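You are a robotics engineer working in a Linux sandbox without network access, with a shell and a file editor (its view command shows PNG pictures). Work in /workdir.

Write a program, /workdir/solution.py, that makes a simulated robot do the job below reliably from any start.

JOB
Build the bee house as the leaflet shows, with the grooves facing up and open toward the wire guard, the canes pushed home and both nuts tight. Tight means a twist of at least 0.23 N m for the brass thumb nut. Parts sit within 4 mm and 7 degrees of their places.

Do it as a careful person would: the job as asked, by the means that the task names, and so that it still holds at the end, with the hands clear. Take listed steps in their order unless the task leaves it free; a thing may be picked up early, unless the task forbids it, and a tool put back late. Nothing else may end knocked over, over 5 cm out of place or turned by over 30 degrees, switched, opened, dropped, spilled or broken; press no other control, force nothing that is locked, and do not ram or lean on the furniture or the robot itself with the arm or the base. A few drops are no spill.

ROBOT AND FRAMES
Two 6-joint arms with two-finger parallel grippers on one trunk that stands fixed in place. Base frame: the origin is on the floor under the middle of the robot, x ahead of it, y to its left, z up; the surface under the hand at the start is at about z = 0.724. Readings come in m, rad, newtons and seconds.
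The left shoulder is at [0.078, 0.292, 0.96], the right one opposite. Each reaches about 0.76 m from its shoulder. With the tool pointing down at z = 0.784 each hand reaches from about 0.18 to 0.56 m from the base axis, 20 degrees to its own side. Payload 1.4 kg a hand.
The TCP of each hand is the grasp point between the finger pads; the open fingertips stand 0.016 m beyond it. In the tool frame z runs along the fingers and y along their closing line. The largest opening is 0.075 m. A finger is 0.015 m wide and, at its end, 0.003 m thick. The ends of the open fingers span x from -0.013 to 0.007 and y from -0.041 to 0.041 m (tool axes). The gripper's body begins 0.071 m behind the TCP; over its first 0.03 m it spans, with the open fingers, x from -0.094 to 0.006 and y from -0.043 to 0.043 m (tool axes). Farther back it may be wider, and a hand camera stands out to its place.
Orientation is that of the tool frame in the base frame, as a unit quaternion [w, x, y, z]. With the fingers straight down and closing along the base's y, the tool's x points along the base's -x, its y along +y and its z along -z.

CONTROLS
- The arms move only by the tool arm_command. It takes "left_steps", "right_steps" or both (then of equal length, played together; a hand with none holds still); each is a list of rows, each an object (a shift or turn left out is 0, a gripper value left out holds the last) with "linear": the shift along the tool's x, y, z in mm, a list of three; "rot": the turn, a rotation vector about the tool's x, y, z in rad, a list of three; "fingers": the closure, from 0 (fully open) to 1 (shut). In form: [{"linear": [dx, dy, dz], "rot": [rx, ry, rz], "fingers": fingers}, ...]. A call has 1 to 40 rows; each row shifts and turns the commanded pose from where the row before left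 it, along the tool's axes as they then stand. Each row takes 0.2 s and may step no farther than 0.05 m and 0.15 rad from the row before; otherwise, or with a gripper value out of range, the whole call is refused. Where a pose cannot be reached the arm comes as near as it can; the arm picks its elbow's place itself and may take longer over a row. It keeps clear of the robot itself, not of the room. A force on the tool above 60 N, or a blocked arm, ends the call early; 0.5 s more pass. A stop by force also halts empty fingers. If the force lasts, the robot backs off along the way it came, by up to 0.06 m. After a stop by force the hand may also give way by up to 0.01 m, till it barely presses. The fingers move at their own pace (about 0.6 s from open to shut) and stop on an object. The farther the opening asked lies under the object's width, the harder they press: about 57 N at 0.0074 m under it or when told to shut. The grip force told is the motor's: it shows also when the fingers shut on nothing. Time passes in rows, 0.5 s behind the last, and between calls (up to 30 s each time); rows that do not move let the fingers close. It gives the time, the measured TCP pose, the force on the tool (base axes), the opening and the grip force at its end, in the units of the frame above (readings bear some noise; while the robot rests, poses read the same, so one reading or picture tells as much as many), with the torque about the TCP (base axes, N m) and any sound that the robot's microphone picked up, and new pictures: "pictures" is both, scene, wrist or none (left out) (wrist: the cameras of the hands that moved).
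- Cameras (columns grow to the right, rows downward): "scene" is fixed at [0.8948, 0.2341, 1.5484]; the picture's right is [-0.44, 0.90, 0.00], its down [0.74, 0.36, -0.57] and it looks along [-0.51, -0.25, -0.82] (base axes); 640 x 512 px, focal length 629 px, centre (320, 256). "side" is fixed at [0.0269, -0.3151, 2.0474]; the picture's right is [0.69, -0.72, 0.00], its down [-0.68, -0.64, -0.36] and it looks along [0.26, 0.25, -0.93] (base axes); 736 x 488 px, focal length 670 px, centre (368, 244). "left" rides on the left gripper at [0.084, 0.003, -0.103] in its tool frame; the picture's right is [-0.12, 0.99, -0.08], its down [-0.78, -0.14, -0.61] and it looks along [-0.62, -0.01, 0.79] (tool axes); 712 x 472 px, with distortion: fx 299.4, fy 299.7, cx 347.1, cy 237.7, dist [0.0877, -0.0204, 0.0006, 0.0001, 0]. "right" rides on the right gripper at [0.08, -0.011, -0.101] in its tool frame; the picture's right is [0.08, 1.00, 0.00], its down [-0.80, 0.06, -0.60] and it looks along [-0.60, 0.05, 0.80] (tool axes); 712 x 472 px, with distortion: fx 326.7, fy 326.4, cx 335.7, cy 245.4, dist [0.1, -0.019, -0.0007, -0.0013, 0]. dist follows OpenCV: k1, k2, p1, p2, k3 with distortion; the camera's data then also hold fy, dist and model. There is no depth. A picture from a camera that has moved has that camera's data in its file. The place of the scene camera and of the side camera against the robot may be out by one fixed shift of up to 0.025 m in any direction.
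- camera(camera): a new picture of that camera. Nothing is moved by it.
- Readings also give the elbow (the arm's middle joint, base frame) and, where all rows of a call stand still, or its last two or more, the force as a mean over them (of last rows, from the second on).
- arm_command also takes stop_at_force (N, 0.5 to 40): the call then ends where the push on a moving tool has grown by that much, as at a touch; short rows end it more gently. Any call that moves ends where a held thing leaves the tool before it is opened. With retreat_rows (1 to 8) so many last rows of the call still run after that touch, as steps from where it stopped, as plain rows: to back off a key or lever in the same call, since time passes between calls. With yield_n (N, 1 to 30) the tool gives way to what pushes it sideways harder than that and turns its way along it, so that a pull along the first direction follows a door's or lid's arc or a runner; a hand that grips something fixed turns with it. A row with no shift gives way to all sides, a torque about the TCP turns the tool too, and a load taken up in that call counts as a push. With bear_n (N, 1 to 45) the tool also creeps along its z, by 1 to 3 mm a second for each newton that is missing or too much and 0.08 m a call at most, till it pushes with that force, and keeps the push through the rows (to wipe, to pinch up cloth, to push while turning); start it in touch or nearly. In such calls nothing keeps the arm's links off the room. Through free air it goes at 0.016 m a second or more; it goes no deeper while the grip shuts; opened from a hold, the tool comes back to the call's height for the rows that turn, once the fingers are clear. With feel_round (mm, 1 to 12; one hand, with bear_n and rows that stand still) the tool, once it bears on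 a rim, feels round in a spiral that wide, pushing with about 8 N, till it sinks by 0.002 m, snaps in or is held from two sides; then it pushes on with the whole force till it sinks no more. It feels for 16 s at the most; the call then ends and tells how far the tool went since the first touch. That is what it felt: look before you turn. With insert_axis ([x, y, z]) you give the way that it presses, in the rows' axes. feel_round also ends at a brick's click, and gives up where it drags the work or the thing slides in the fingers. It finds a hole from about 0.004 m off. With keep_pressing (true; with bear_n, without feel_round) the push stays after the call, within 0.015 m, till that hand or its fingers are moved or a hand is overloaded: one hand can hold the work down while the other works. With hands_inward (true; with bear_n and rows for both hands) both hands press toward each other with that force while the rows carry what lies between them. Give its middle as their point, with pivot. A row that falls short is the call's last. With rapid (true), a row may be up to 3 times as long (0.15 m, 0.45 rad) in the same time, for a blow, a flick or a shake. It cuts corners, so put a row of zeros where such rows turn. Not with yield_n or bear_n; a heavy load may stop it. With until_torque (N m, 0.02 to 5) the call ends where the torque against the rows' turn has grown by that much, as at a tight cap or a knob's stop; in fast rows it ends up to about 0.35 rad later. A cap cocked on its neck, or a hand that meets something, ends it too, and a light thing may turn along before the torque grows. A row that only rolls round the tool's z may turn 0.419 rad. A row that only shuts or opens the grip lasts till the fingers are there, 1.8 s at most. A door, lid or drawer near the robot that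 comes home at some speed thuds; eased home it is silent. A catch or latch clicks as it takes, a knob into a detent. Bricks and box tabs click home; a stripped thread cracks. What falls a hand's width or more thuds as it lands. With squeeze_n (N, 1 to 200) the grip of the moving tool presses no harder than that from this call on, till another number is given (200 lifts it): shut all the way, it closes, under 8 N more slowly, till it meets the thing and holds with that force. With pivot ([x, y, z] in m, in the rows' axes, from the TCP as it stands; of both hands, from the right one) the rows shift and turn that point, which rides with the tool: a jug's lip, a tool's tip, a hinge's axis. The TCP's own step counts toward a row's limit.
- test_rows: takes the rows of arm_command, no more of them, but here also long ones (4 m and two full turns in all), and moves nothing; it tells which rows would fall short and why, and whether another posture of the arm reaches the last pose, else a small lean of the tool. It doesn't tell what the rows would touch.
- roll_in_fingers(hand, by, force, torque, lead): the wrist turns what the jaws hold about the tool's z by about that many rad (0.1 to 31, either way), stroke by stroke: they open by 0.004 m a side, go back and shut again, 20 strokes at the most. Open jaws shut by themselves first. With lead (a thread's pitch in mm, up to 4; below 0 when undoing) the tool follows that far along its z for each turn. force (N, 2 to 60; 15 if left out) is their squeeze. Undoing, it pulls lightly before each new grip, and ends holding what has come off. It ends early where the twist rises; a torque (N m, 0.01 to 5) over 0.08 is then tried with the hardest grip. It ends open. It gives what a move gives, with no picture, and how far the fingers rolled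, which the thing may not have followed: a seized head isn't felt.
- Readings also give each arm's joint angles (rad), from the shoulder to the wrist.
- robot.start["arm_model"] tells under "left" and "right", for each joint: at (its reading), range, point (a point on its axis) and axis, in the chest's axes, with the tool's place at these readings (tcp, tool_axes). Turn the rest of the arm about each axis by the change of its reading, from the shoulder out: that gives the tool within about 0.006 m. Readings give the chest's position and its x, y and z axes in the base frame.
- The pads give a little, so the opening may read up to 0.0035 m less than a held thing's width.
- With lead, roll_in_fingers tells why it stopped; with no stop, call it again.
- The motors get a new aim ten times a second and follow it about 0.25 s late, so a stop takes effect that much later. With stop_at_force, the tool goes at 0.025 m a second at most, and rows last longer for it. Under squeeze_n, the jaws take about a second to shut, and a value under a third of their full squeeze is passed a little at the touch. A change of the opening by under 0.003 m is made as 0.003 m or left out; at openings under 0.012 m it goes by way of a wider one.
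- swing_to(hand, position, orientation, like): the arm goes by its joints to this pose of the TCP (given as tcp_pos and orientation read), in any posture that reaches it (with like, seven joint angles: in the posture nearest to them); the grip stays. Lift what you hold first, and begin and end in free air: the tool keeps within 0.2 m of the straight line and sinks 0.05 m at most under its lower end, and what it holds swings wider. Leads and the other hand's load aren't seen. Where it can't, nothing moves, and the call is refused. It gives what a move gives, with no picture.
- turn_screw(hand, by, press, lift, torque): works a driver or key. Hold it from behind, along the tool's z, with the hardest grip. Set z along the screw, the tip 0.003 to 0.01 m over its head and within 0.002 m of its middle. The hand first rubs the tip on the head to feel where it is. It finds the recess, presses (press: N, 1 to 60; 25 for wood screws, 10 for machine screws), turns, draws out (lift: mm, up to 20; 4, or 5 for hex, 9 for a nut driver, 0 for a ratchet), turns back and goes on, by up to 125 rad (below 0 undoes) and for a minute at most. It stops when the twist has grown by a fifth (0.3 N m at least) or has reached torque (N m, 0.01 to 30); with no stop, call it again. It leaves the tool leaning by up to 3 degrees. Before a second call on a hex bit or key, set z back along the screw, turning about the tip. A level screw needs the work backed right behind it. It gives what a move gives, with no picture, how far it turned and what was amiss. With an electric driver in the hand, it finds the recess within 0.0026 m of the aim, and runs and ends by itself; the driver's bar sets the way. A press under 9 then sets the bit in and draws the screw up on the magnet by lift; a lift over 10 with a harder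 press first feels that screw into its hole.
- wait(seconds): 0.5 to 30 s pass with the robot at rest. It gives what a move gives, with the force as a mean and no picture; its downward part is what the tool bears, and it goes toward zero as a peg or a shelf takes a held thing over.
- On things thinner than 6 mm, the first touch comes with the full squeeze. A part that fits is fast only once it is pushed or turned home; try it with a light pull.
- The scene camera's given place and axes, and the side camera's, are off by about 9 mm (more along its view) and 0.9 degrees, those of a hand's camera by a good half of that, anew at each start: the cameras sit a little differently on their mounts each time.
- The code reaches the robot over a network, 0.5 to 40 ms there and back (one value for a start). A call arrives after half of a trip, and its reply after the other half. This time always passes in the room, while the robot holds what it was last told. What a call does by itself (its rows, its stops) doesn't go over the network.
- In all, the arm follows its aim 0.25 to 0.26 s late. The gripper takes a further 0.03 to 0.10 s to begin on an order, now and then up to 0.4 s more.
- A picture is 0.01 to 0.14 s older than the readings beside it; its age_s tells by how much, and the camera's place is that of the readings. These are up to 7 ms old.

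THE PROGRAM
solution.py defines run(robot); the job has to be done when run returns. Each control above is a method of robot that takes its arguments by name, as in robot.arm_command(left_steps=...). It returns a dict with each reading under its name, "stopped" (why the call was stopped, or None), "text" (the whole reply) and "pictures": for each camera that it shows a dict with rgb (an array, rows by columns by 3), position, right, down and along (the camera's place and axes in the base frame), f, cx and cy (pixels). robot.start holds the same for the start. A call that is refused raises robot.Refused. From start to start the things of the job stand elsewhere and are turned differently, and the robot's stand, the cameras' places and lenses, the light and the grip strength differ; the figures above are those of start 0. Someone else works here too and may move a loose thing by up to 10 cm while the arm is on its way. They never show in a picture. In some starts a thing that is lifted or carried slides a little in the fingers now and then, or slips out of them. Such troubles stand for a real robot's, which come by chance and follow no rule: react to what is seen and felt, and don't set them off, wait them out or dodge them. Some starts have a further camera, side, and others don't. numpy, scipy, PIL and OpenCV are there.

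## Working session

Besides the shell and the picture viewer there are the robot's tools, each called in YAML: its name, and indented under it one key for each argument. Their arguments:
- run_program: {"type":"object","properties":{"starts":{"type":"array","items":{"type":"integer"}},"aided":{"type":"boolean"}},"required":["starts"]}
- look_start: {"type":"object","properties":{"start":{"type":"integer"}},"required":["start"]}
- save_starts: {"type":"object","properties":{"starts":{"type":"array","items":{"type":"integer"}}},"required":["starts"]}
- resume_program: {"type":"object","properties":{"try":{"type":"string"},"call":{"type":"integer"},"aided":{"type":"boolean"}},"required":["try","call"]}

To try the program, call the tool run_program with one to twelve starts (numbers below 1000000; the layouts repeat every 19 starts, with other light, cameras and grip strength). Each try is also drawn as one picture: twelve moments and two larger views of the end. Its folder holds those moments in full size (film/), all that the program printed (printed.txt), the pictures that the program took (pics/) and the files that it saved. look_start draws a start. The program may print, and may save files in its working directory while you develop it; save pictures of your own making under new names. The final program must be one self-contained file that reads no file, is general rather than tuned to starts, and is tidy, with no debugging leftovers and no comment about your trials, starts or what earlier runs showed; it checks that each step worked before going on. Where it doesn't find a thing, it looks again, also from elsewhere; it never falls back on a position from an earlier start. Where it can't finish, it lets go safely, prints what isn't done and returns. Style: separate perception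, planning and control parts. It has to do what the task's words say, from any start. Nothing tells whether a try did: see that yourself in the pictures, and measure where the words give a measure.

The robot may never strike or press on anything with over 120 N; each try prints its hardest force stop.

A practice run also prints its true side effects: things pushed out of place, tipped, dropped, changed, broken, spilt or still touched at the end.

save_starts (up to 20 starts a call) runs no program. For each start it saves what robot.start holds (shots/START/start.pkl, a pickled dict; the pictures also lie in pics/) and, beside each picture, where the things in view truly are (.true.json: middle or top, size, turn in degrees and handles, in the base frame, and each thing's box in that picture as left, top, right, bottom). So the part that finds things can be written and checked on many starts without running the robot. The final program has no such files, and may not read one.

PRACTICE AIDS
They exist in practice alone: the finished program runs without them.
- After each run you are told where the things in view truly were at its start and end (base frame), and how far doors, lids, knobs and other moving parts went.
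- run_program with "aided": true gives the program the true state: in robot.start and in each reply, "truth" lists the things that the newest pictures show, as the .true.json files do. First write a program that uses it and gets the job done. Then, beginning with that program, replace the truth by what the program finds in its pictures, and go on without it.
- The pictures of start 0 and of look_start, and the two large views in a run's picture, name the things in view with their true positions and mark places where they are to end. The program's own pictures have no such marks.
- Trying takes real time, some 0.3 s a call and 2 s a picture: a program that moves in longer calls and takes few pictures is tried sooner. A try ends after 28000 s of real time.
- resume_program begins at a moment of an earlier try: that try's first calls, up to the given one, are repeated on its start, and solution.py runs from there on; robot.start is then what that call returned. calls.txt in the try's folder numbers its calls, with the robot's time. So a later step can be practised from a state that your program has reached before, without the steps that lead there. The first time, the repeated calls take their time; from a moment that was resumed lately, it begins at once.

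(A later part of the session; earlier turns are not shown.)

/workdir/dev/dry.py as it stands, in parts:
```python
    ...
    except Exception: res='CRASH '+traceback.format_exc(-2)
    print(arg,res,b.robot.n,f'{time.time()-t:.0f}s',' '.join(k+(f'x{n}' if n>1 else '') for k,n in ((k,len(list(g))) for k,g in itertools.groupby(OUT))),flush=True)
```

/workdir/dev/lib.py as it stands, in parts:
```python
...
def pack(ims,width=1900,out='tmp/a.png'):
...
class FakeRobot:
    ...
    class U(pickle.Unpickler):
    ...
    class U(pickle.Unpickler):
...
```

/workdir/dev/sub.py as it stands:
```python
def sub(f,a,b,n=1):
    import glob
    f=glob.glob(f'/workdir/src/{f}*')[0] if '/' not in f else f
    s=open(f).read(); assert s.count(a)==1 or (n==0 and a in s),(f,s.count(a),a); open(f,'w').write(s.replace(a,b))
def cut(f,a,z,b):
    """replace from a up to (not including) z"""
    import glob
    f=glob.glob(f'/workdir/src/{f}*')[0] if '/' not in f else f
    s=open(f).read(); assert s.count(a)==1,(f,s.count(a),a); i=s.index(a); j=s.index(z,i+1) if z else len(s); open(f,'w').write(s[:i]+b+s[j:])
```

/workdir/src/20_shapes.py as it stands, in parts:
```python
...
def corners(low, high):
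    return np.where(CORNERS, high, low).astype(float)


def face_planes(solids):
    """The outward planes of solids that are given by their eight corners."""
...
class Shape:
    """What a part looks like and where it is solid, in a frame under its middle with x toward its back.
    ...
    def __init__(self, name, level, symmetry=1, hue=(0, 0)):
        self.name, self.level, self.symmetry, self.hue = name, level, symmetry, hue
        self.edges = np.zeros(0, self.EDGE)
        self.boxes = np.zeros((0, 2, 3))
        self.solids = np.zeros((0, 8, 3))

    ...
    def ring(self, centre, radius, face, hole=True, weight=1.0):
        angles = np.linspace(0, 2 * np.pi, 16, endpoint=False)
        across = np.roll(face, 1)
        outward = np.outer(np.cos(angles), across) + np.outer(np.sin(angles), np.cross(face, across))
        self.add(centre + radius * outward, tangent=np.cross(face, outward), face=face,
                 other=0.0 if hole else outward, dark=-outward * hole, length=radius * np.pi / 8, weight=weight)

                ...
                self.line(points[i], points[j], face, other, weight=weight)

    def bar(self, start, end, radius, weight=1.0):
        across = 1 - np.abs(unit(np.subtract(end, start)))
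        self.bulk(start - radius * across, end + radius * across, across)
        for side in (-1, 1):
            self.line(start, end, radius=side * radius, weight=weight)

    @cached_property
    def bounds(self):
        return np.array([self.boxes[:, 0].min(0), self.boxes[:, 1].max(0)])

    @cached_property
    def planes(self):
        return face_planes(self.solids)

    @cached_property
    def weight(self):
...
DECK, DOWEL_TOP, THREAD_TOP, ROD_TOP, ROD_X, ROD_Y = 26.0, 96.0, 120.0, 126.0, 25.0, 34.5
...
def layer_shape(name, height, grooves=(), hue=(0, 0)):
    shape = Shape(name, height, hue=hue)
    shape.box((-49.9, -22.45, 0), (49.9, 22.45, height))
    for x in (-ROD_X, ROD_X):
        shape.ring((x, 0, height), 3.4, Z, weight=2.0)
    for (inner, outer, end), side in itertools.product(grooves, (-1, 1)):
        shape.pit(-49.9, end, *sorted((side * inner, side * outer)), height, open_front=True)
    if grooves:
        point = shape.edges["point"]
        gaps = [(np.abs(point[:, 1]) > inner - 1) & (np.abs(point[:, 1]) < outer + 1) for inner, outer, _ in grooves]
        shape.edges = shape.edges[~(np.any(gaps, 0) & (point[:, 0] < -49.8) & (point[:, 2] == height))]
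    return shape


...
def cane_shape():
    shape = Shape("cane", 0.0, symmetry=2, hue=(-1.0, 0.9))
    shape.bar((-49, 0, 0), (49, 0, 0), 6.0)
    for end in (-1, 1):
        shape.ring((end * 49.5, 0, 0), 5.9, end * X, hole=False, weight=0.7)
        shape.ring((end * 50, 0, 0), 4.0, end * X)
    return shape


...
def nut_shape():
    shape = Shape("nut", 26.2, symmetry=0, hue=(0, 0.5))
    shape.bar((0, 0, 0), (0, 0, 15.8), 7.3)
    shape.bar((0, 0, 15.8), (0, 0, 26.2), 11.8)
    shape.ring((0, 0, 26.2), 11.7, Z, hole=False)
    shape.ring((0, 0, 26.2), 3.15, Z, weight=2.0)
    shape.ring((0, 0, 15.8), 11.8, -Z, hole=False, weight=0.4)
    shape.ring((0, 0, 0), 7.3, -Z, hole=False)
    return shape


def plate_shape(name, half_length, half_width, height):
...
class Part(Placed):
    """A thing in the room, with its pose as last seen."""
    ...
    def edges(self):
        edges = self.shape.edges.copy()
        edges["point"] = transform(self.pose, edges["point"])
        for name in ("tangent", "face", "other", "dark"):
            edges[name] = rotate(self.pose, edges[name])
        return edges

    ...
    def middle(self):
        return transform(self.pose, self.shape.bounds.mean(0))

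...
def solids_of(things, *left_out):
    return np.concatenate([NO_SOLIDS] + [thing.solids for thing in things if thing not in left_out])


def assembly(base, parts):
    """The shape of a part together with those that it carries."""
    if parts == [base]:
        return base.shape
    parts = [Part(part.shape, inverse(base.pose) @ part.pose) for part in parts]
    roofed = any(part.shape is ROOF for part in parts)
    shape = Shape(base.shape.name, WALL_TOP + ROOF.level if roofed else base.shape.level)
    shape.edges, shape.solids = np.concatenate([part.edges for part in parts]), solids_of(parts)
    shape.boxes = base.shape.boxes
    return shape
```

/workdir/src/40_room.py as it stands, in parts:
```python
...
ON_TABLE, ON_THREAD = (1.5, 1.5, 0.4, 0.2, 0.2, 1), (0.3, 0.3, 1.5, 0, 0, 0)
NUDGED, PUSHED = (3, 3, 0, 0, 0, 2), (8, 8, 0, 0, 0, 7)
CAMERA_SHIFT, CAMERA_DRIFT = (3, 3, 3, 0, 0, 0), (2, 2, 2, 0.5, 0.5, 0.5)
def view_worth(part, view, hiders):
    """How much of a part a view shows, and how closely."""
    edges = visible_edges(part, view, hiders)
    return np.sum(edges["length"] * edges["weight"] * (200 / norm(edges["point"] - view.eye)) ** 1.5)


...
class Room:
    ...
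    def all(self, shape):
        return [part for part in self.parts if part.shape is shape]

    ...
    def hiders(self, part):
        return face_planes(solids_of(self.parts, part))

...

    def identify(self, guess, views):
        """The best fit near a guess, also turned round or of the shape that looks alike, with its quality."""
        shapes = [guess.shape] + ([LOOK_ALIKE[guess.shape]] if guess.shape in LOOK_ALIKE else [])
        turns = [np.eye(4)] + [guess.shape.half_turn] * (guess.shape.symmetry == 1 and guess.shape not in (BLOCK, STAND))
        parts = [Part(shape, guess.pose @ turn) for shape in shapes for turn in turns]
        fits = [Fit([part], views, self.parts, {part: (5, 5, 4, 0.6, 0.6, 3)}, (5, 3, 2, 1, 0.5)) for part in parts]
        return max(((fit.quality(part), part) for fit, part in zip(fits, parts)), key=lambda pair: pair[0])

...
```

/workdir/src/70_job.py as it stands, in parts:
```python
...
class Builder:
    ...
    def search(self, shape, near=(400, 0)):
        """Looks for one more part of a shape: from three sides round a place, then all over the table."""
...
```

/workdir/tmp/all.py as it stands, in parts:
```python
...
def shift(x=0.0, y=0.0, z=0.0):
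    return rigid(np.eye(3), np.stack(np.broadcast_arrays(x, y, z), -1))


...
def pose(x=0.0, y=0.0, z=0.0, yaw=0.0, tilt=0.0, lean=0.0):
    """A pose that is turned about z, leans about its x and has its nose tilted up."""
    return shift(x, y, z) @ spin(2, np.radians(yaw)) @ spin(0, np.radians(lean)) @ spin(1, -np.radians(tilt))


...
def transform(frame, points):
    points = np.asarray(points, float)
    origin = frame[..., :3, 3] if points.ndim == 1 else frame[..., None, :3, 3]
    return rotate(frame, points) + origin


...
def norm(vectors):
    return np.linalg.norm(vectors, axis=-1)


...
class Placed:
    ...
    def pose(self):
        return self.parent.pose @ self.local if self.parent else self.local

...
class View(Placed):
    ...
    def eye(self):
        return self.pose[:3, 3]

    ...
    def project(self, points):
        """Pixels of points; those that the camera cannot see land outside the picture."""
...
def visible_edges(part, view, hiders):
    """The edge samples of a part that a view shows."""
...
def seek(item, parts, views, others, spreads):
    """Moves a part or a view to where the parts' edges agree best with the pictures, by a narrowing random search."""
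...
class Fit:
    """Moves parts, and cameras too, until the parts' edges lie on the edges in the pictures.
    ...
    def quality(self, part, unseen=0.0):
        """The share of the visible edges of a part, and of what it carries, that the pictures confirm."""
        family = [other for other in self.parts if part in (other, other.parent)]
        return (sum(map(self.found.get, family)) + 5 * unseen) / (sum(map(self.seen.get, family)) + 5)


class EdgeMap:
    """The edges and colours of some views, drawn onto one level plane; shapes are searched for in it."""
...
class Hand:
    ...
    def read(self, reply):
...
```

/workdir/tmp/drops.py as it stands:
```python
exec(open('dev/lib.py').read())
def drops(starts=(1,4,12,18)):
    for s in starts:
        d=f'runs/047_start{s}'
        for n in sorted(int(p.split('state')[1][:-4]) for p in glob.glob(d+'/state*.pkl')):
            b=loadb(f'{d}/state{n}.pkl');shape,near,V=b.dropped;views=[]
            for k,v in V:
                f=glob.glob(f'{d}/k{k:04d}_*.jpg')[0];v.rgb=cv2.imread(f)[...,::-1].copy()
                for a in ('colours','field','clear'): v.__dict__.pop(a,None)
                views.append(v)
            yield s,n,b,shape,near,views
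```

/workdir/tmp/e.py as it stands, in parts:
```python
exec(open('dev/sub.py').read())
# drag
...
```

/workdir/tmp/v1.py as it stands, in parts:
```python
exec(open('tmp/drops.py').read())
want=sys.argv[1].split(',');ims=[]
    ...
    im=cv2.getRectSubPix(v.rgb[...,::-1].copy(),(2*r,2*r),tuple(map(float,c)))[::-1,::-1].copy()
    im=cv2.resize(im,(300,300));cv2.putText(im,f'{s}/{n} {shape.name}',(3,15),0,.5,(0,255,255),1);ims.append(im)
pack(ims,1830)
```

View /workdir/tmp/a.png

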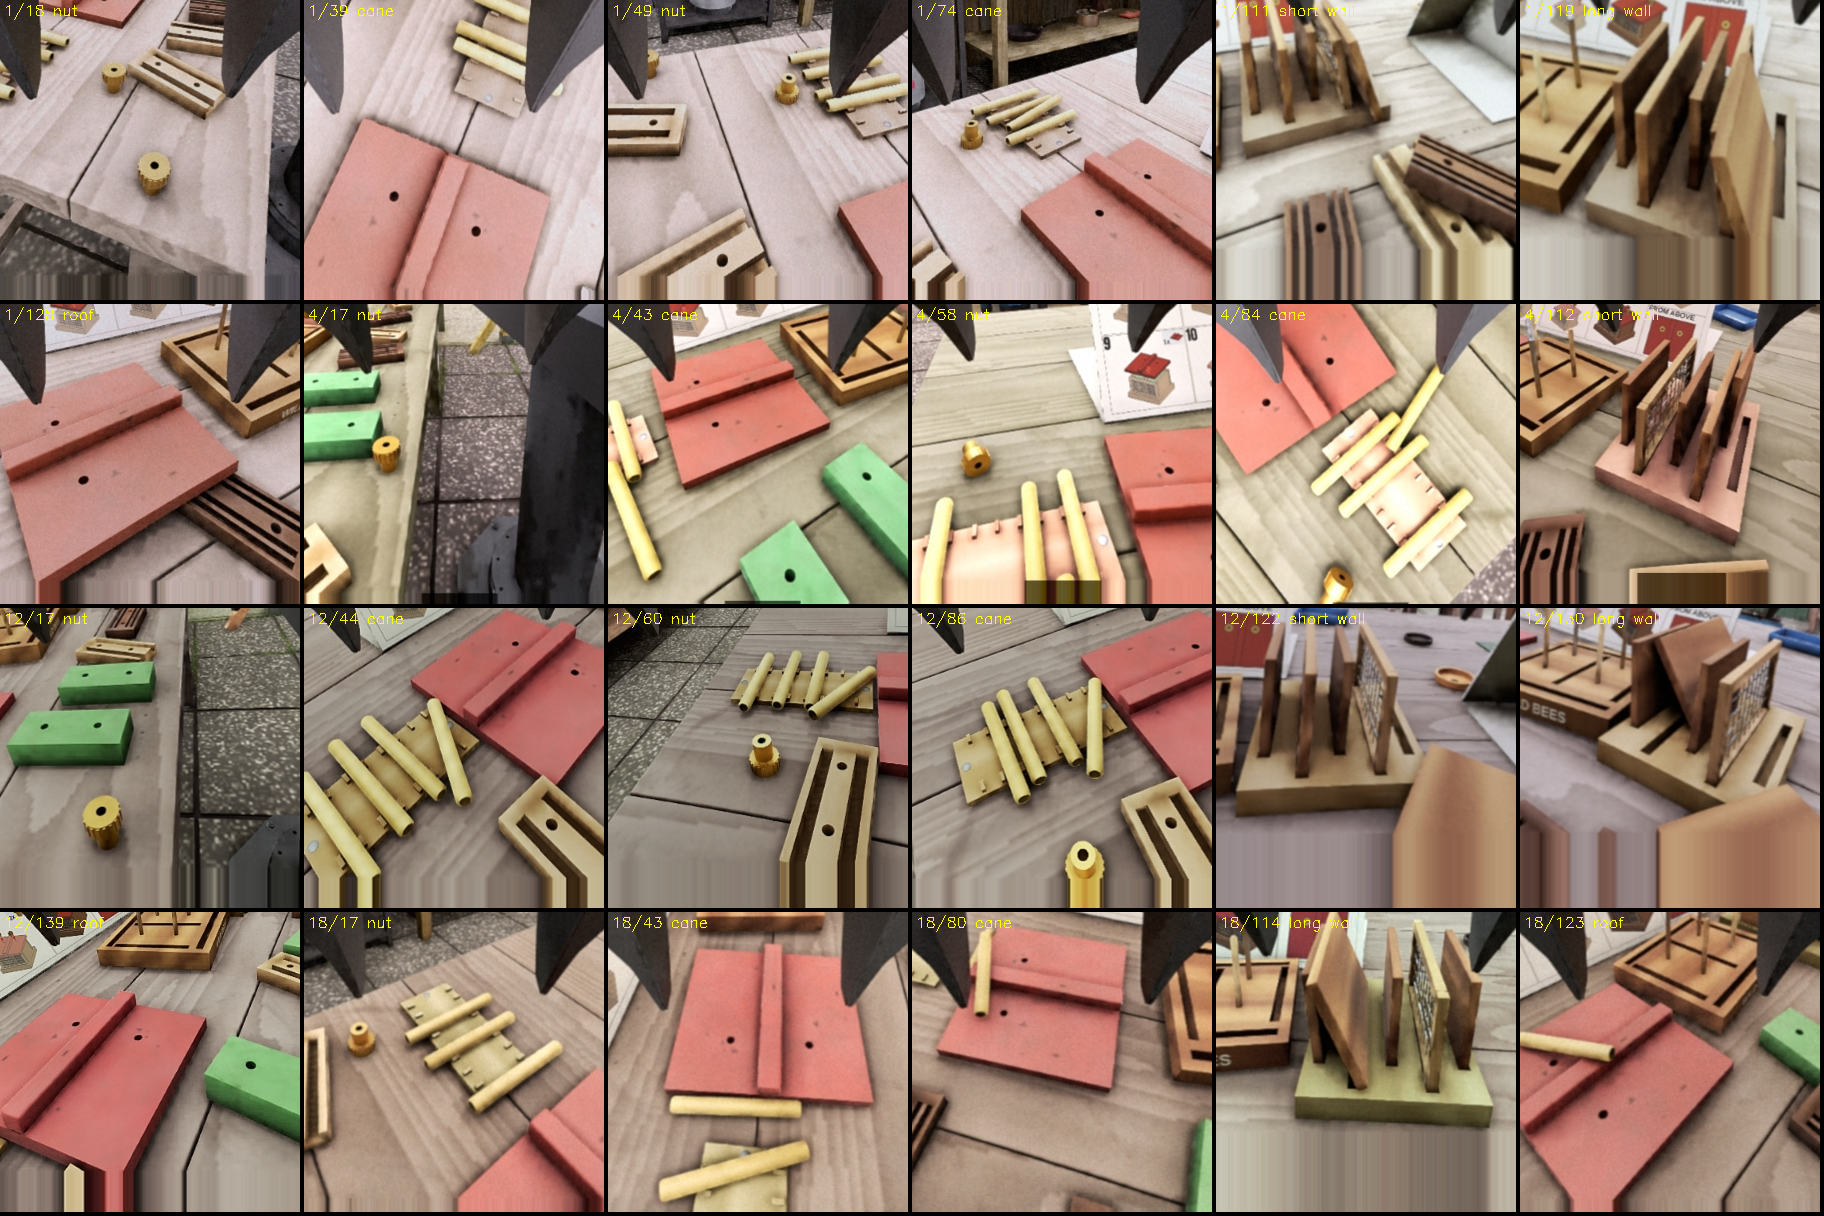

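```bash
cd /workdir && cat > tmp/v2.py <<'EOF'
exec(open('tmp/drops.py').read())
ims=[]
for s,n,b,shape,near,views in drops():
    if (s,n) not in ((4,112),(12,122),(1,111),(1,119)): continue
    for v in views:
        im=cv2.resize(v.rgb[::-1,::-1,::-1],None,fx=.62,fy=.62);cv2.putText(im,f'{s}/{n} {shape.name}',(3,15),0,.5,(0,255,255),1);ims.append(im)
pack(ims,1400)
EOF
./py tmp/v2.py; grep -n "def pose" -A14 src/10_geometry.py; grep -n "def coordinates" -A8 src/10_geometry.py;  grep -n "class Placed" -A22 src/10_geometry.py
```

```text
48:def pose(x=0.0, y=0.0, z=0.0, yaw=0.0, tilt=0.0, lean=0.0):
49-    """A pose that is turned about z, leans about its x and has its nose tilted up."""
50-    return shift(x, y, z) @ spin(2, np.radians(yaw)) @ spin(0, np.radians(lean)) @ spin(1, -np.radians(tilt))
51-
52-
53-def coordinates(frame):
54-    """The six arguments of pose() that give this pose."""
55-    yaw = np.arctan2(-frame[..., 0, 1], frame[..., 1, 1])
56-    tilt = np.arctan2(frame[..., 2, 0], frame[..., 2, 2])
57-    lean = np.arcsin(np.clip(frame[..., 2, 1], -1, 1))
58-    return np.concatenate([frame[..., :3, 3], np.degrees(np.stack([yaw, tilt, lean], -1))], -1)
59-
60-
61-def inverse(frame):
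62-    back = np.swapaxes(frame[..., :3, :3], -1, -2)
--
115:    def pose(self):
116-        return self.parent.pose @ self.local if self.parent else self.local
117-
118-    @pose.setter
119:    def pose(self, frame):
120-        self.local = inverse(self.parent.pose) @ frame if self.parent else frame
121-
122-    def attach(self, parent):
123-        frame, self.parent = self.pose, parent
124-        self.pose = twist(untwist(frame))
125-
126-
127-class Kinematics:
128-    """One arm: what its joint readings mean, and where its tool truly is for them."""
129-
130-    LOW = np.array([-2.583, -1.535, 0.035, -1.535, 0.035, -2.059])
131-    HIGH = np.array([3.019, 2.059, 3.054, 1.535, 3.106, 2.059])
132-    UPPER_ARM, FOREARM, WRIST, HAND = 264.0, (245.0, 60.0), 74.0, (166.3, -44.0)
133-    TOOL_AXES = spin(1, np.pi / 2)
53:def coordinates(frame):
54-    """The six arguments of pose() that give this pose."""
55-    yaw = np.arctan2(-frame[..., 0, 1], frame[..., 1, 1])
56-    tilt = np.arctan2(frame[..., 2, 0], frame[..., 2, 2])
57-    lean = np.arcsin(np.clip(frame[..., 2, 1], -1, 1))
58-    return np.concatenate([frame[..., :3, 3], np.degrees(np.stack([yaw, tilt, lean], -1))], -1)
59-
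60-
61-def inverse(frame):
108:class Placed:
109-    """Something with a pose; while it is attached to a parent, it moves with it."""
110-
111-    def __init__(self, frame):
112-        self.local, self.parent = frame, None
113-
114-    @property
115-    def pose(self):
116-        return self.parent.pose @ self.local if self.parent else self.local
117-
118-    @pose.setter
119-    def pose(self, frame):
120-        self.local = inverse(self.parent.pose) @ frame if self.parent else frame
121-
122-    def attach(self, parent):
123-        frame, self.parent = self.pose, parent
124-        self.pose = twist(untwist(frame))
125-
126-
127-class Kinematics:
128-    """One arm: what its joint readings mean, and where its tool truly is for them."""
129-
130-    LOW = np.array([-2.583, -1.535, 0.035, -1.535, 0.035, -2.059])
```

View /workdir/tmp/a.png

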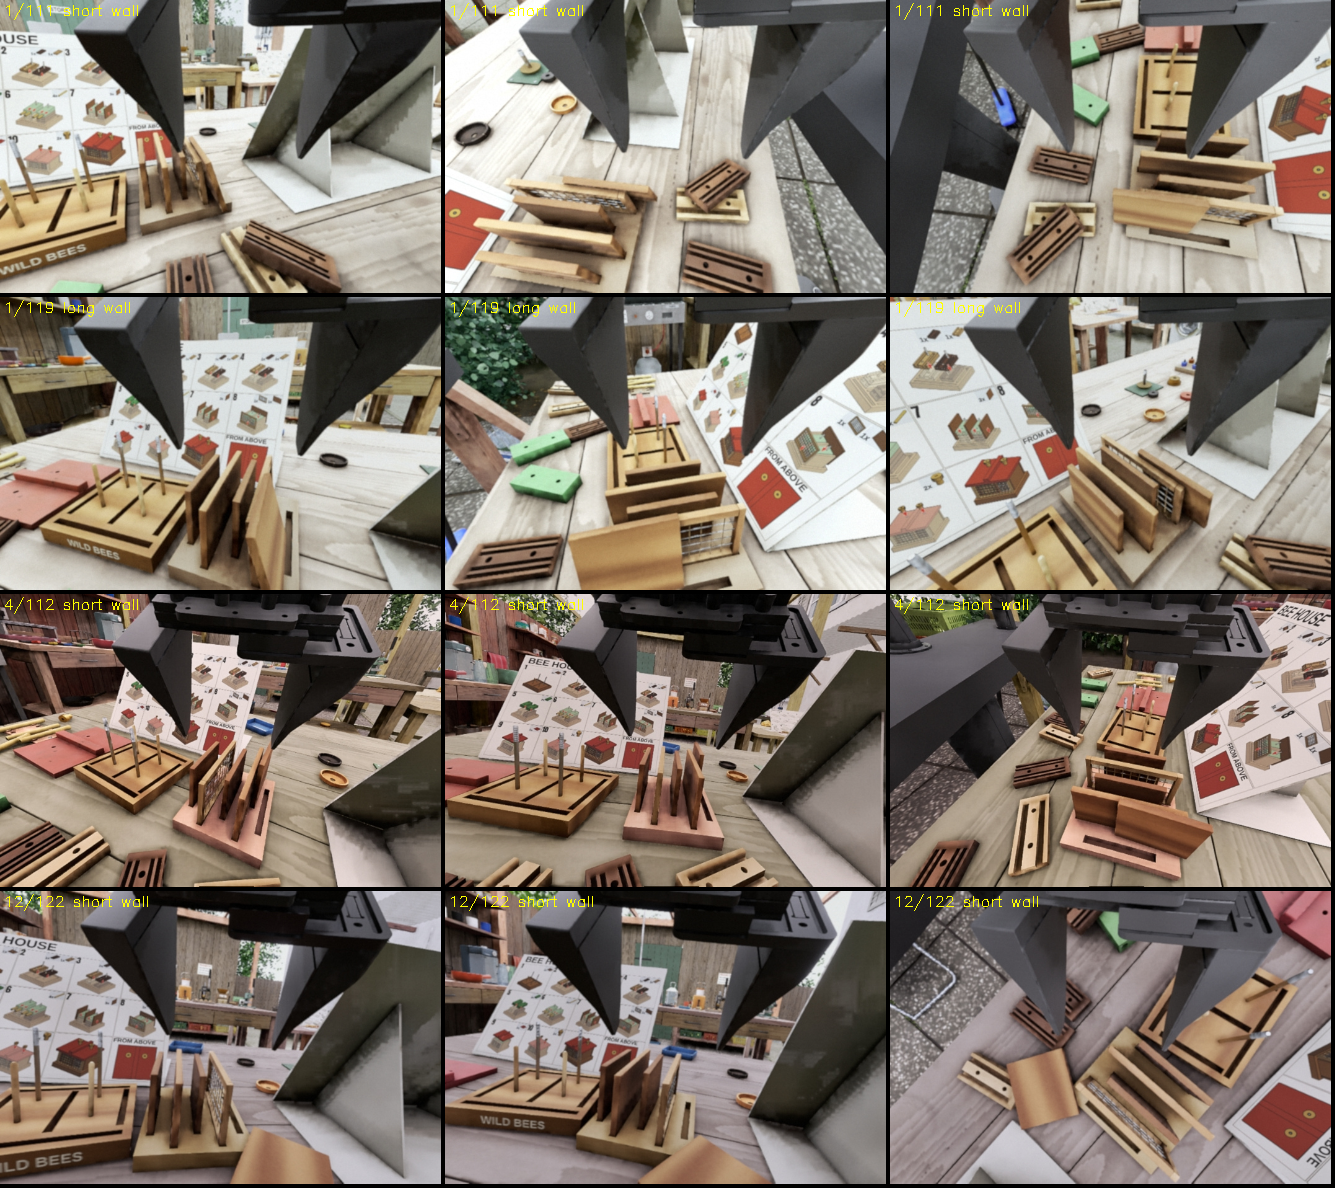

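```bash
cd /workdir && cat > tmp/ed.py <<'EOF'
exec(open('dev/sub.py').read())
sub('20','''        self.name, self.level, self.symmetry, self.hue = name, level, symmetry, hue
''','''        self.name, self.level, self.symmetry, self.hue = name, level, symmetry, hue
        self.rests = [np.eye(4)]
''')
sub('20','''    @cached_property
    def bounds(self):''','''    def may_lie(self, *turns):
        """Adds the poses in which the shape rests on a plane when it is turned so."""
        for turn in turns:
            points = transform(turn, corners(*self.bounds))
            self.rests.append(shift(*-points.mean(0)[:2], -points[:, 2].min()) @ turn)

    @cached_property
    def bounds(self):''')
sub('20','''    for x in (-ROD_X, ROD_X):
        shape.ring((x, 0, height), 3.4, Z, weight=2.0)
''','''    shape.may_lie(*pose(tilt=np.array([90, -90])), *pose(lean=np.array([90, -90, 180])))
    for x in (-ROD_X, ROD_X):
        shape.ring((x, 0, height), 3.4, Z, weight=2.0)
        shape.ring((x, 0, 0), 3.4, -Z, weight=2.0)
''')
sub('20','''    shape.bar((-49, 0, 0), (49, 0, 0), 6.0)
''','''    shape.bar((-49, 0, 0), (49, 0, 0), 6.0)
    shape.rests = [shift(z=6)]
''')
sub('20','''    shape.ring((0, 0, 0), 7.3, -Z, hole=False)
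''','''    shape.ring((0, 0, 0), 7.3, -Z, hole=False)
    shape.ring((0, 0, 0), 3.15, -Z, weight=2.0)
    shape.may_lie(pose(tilt=90), pose(tilt=-90), pose(lean=180))
''')
sub('20','''def assembly(base, parts):''','''def lying(shape, rest):
    """A shape as it looks in one of its resting poses."""
    if rest is shape.rests[0]:
        return shape, rest[2, 3] + shape.level
    turned = Shape(shape.name, transform(rest, corners(*shape.bounds))[:, 2].max(), hue=shape.hue)
    turned.edges = Part(shape, rest).edges
    turned.edges["point"][turned.edges["radius"] != 0, 2] = turned.level
    return turned, turned.level


def assembly(base, parts):''')
sub('40','''NUDGED, PUSHED = (3, 3, 0, 0, 0, 2), (8, 8, 0, 0, 0, 7)''','''NUDGED, PUSHED, TUMBLED = (3, 3, 0, 0, 0, 2), (8, 8, 0, 0, 0, 7), (3, 3, 3, 7, 7, 4)''')
sub('40','''    def identify(self, guess, views):''','''    def detect_fallen(self, shape, views, low, high):
        """Searches the views for a part that may lie on another face or lean on other things."""
        known = face_planes(solids_of(self.parts))

        def free(part):
            return ((known[..., :3] @ part.middle + known[..., 3]).max(1) > 2).all()

        options = []
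        for rest in shape.rests:
            outline, level = lying(shape, rest)
            lifts = self.table + np.array([0, 8, 16, 24] if outline is shape else [0])
            places = [(score, pose(x, y, lift, yaw) @ rest) for lift in lifts
                      for x, y, yaw, score in EdgeMap(views, lift + level, low, high).search(outline)[:40]]
            guesses = filter(free, [Part(shape, frame) for _, frame in sorted(places, key=lambda place: -place[0])])
            for guess in itertools.islice(guesses, 2 * len(lifts)):
                for turn in [np.eye(4), shape.half_turn][:1 + (shape.symmetry == 1)]:
                    part = Part(shape, guess.pose @ turn)
                    seek(part, [part], views, self.parts, TUMBLED)
                    fit = Fit([part], views, self.parts, {part: TUMBLED}, (3, 2, 1, 0.5))
                    if free(part):
                        options.append((fit.quality(part), fit.seen[part], part))
        return options

    def identify(self, guess, views):''')
EOF
python3 tmp/ed.py; cat > tmp/f1.py <<'EOF'
exec(open('tmp/drops.py').read())
extra=[];s0=int(sys.argv[1]);ims=[]
for s,n,b,shape,near,views in drops((s0,)):
    R=b.room;R.parts+=extra;t=time.time()
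    if len(views)<2: print(s,n,shape.name,'views',len(views));continue
    O=R.detect_fallen(shape,views,near-140,near+140);O.sort(key=lambda o:-o[0]);U=[]
    for o in O:
        if all(norm(o[2].middle-u[2].middle)>4 or abs(o[2].pose[2,2]-u[2].pose[2,2])>.3 for u in U): U.append(o)
    print(s,n,shape.name,len(views),f'{time.time()-t:.0f}s',' | '.join(f'{q:.2f}/{w:.0f} d{norm(p.middle[:2]-near):.0f} z{p.middle[2]-R.table:.0f} up{np.degrees(np.arccos(p.pose[2,2])):.0f}' for q,w,p in U[:3]),flush=True)
    if U:
        p=U[0][2];v=max(views,key=lambda v:view_worth(p,v,R.hiders(p)));im=cv2.resize(v.rgb[...,::-1],None,fx=2,fy=2,interpolation=cv2.INTER_CUBIC)
        for u in v.project(visible_edges(p,v,R.hiders(p))['point'])*2: cv2.circle(im,tuple(int(a) for a in u),2,(255,0,0),-1)
        c=v.project(p.middle)*2;r=int(2*v.focal*75/norm(p.middle-v.eye));im=cv2.resize(cv2.getRectSubPix(im,(2*r,2*r),tuple(map(float,c)))[::-1,::-1].copy(),(190,190),interpolation=cv2.INTER_AREA)
        cv2.putText(im,f'{s}/{n} {U[0][0]:.2f}',(3,15),0,.5,(0,0,255),1);cv2.imwrite(f'tmp/fd_{s:02d}_{n:03d}.png',im)
        if U[0][0]>.55: extra.append(p)
EOF
rm -f tmp/fd_*; (./py tmp/f1.py 1; ./py tmp/f1.py 12) > tmp/o1.txt 2>&1 & (./py tmp/f1.py 4; ./py tmp/f1.py 18) > tmp/o2.txt 2>&1; wait; cat tmp/o1.txt tmp/o2.txt; cat > tmp/pk.py <<'EOF'
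exec(open('dev/lib.py').read())
pack([cv2.imread(f) for f in sorted(glob.glob('tmp/fd_*.png'))],1950)
EOF
./py tmp/pk.py
```

```text
1 18 nut 3 1s 0.80/147 d34 z12 up1 | 0.41/160 d31 z13 up169 | 0.39/153 d37 z19 up8
1 30 dark tray 3 5s 0.79/916 d84 z8 up0 | 0.77/290 d84 z8 up179 | 0.62/896 d85 z8 up0
1 39 cane 3 1s 0.85/158 d84 z11 up5 | 0.67/152 d130 z18 up4 | 0.54/167 d80 z25 up4
1 49 nut 3 1s 0.79/154 d74 z13 up180 | 0.44/54 d170 z35 up9 | 0.43/95 d134 z21 up12
1 57 pale tray 3 4s 0.88/662 d75 z8 up0 | 0.85/282 d75 z8 up180 | 0.57/610 d87 z8 up0
1 65 dark tray 3 5s 0.68/440 d126 z21 up15 | 0.50/400 d133 z17 up17 | 0.46/429 d129 z19 up11
1 74 cane 3 1s 0.80/156 d66 z14 up4 | 0.64/184 d35 z18 up4 | 0.53/122 d66 z6 up12
1 82 cane block 3 5s 0.90/356 d39 z12 up0 | 0.86/302 d39 z12 up180 | 0.47/362 d38 z16 up4
1 91 dark tray 3 5s 0.86/983 d28 z22 up17 | 0.57/175 d30 z11 up164 | 0.55/966 d28 z18 up11
1 111 short wall 3 1s 0.44/255 d156 z57 up5 | 0.36/328 d106 z66 up7 | 0.33/353 d99 z69 up6
1 119 long wall 3 1s 0.80/391 d6 z51 up0 | 0.47/358 d51 z50 up1 | 0.46/360 d49 z50 up3
1 128 roof 3 3s 0.83/983 d41 z23 up5 | 0.35/1017 d34 z24 up5
12 17 nut 3 1s 0.86/162 d73 z13 up0 | 0.43/177 d72 z13 up177 | 0.41/80 d176 z24 up8
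12 26 pale tray 3 4s 0.91/554 d94 z8 up1 | 0.89/226 d94 z8 up180 | 0.54/357 d161 z30 up10
12 35 dark tray 3 4s 0.84/576 d124 z8 up1 | 0.57/576 d115 z10 up1 | 0.55/572 d116 z10 up1
12 44 cane 3 1s 0.86/209 d5 z16 up6 | 0.54/99 d128 z18 up6
12 52 cane block 3 5s 0.92/453 d86 z12 up0 | 0.90/381 d86 z12 up180 | 0.46/414 d72 z31 up5
12 60 nut 3 2s 0.89/170 d12 z13 up180 | 0.46/153 d15 z13 up13 | 0.42/84 d82 z7 up100
12 69 pale tray 3 5s 0.86/695 d49 z7 up0 | 0.79/286 d49 z7 up179 | 0.60/688 d51 z7 up0
12 77 dark tray 3 4s 0.90/1020 d47 z9 up0 | 0.80/342 d47 z9 up179 | 0.73/1020 d48 z9 up0
12 86 cane 3 1s 0.88/207 d48 z12 up1 | 0.51/202 d35 z19 up8
12 95 cane block 3 4s 0.89/384 d53 z23 up16 | 0.89/291 d52 z23 up164 | 0.47/293 d47 z12 up110
12 104 dark tray 3 4s 0.87/884 d69 z33 up1 | 0.73/834 d76 z33 up1 | 0.62/575 d114 z34 up2
12 113 pale tray 3 5s 0.90/302 d88 z8 up1 | 0.84/147 d88 z8 up179 | 0.55/133 d64 z11 up174
12 122 short wall 3 1s 0.36/146 d49 z54 up12 | 0.36/317 d161 z51 up3 | 0.24/264 d149 z69 up26
12 130 long wall 3 1s 0.32/416 d119 z50 up3 | 0.29/395 d38 z61 up1 | 0.23/349 d41 z57 up10
12 139 roof 3 3s 0.86/1053 d54 z17 up2 | 0.38/1102 d51 z20 up3 | 0.37/1043 d122 z17 up2
4 17 nut 3 2s 0.86/131 d62 z13 up0 | 0.41/143 d63 z13 up172 | 0.40/145 d61 z27 up9
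4 26 pale tray 3 5s 0.92/656 d48 z8 up0 | 0.88/252 d48 z8 up180 | 0.51/696 d51 z21 up16
4 34 dark tray 3 5s 0.89/919 d88 z8 up0 | 0.85/213 d88 z8 up179 | 0.60/922 d101 z19 up9
4 43 cane 3 1s 0.89/179 d116 z9 up4 | 0.69/183 d115 z14 up8
4 51 cane block 3 4s 0.90/387 d52 z12 up0 | 0.90/294 d52 z12 up180 | 0.41/380 d54 z12 up0
4 58 nut 2 1s 0.74/94 d82 z14 up94 | 0.49/93 d82 z19 up83 | 0.46/95 d77 z9 up9
4 66 pale tray 3 5s 0.90/623 d100 z8 up0 | 0.81/269 d100 z8 up179 | 0.54/438 d139 z8 up0
4 75 dark tray 3 5s 0.88/191 d62 z8 up180 | 0.83/749 d112 z9 up0 | 0.82/218 d112 z9 up180
4 84 cane 3 1s 0.81/114 d70 z9 up4 | 0.74/163 d23 z12 up12 | 0.56/165 d19 z24 up8
4 92 cane block 3 5s 0.89/412 d79 z12 up0 | 0.85/332 d79 z12 up180 | 0.38/396 d51 z12 up1
4 101 dark tray 3 5s 0.91/963 d56 z8 up0 | 0.83/278 d56 z8 up179 | 0.76/956 d56 z8 up0
4 112 short wall 3 1s 
18 17 nut 3 2s 0.81/166 d87 z13 up179 | 0.46/47 d135 z20 up3 | 0.41/153 d87 z13 up17
18 25 pale tray 3 5s 0.85/693 d42 z8 up0 | 0.76/295 d42 z8 up179 | 0.62/694 d34 z8 up0
18 34 dark tray 3 5s 0.93/992 d29 z7 up0 | 0.82/282 d29 z7 up179 | 0.75/976 d35 z7 up1
18 43 cane 3 1s 0.89/169 d43 z7 up4 | 0.76/179 d44 z11 up3 | 0.55/183 d47 z28 up3
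18 52 cane block 3 4s 0.93/400 d7 z11 up0 | 0.90/305 d7 z11 up180 | 0.46/399 d8 z18 up8
18 62 pale tray 3 5s 0.89/545 d81 z9 up0 | 0.82/232 d81 z9 up180 | 0.56/696 d61 z18 up4
18 71 dark tray 3 5s 0.89/878 d87 z8 up0 | 0.79/256 d87 z8 up178 | 0.73/850 d89 z8 up0
18 80 cane 3 1s 0.83/171 d108 z34 up5 | 0.53/171 d116 z26 up4 | 0.37/86 d123 z23 up7
18 92 dark tray 3 5s 0.89/897 d80 z8 up0 | 0.76/271 d80 z8 up179 | 0.58/909 d80 z12 up14
18 101 pale tray 3 4s 0.89/723 d50 z8 up0 | 0.79/331 d50 z8 up180 | 0.47/106 d138 z18 up89
18 114 long wall 3 1s 0.55/185 d76 z50 up1 | 0.42/274 d32 z68 up13 | 0.37/263 d30 z63 up14
18 123 roof 3 3s 0.80/992 d56 z14 up0 | 0.48/991 d53 z19 up1 | 0.32/975 d49 z31 up2
```

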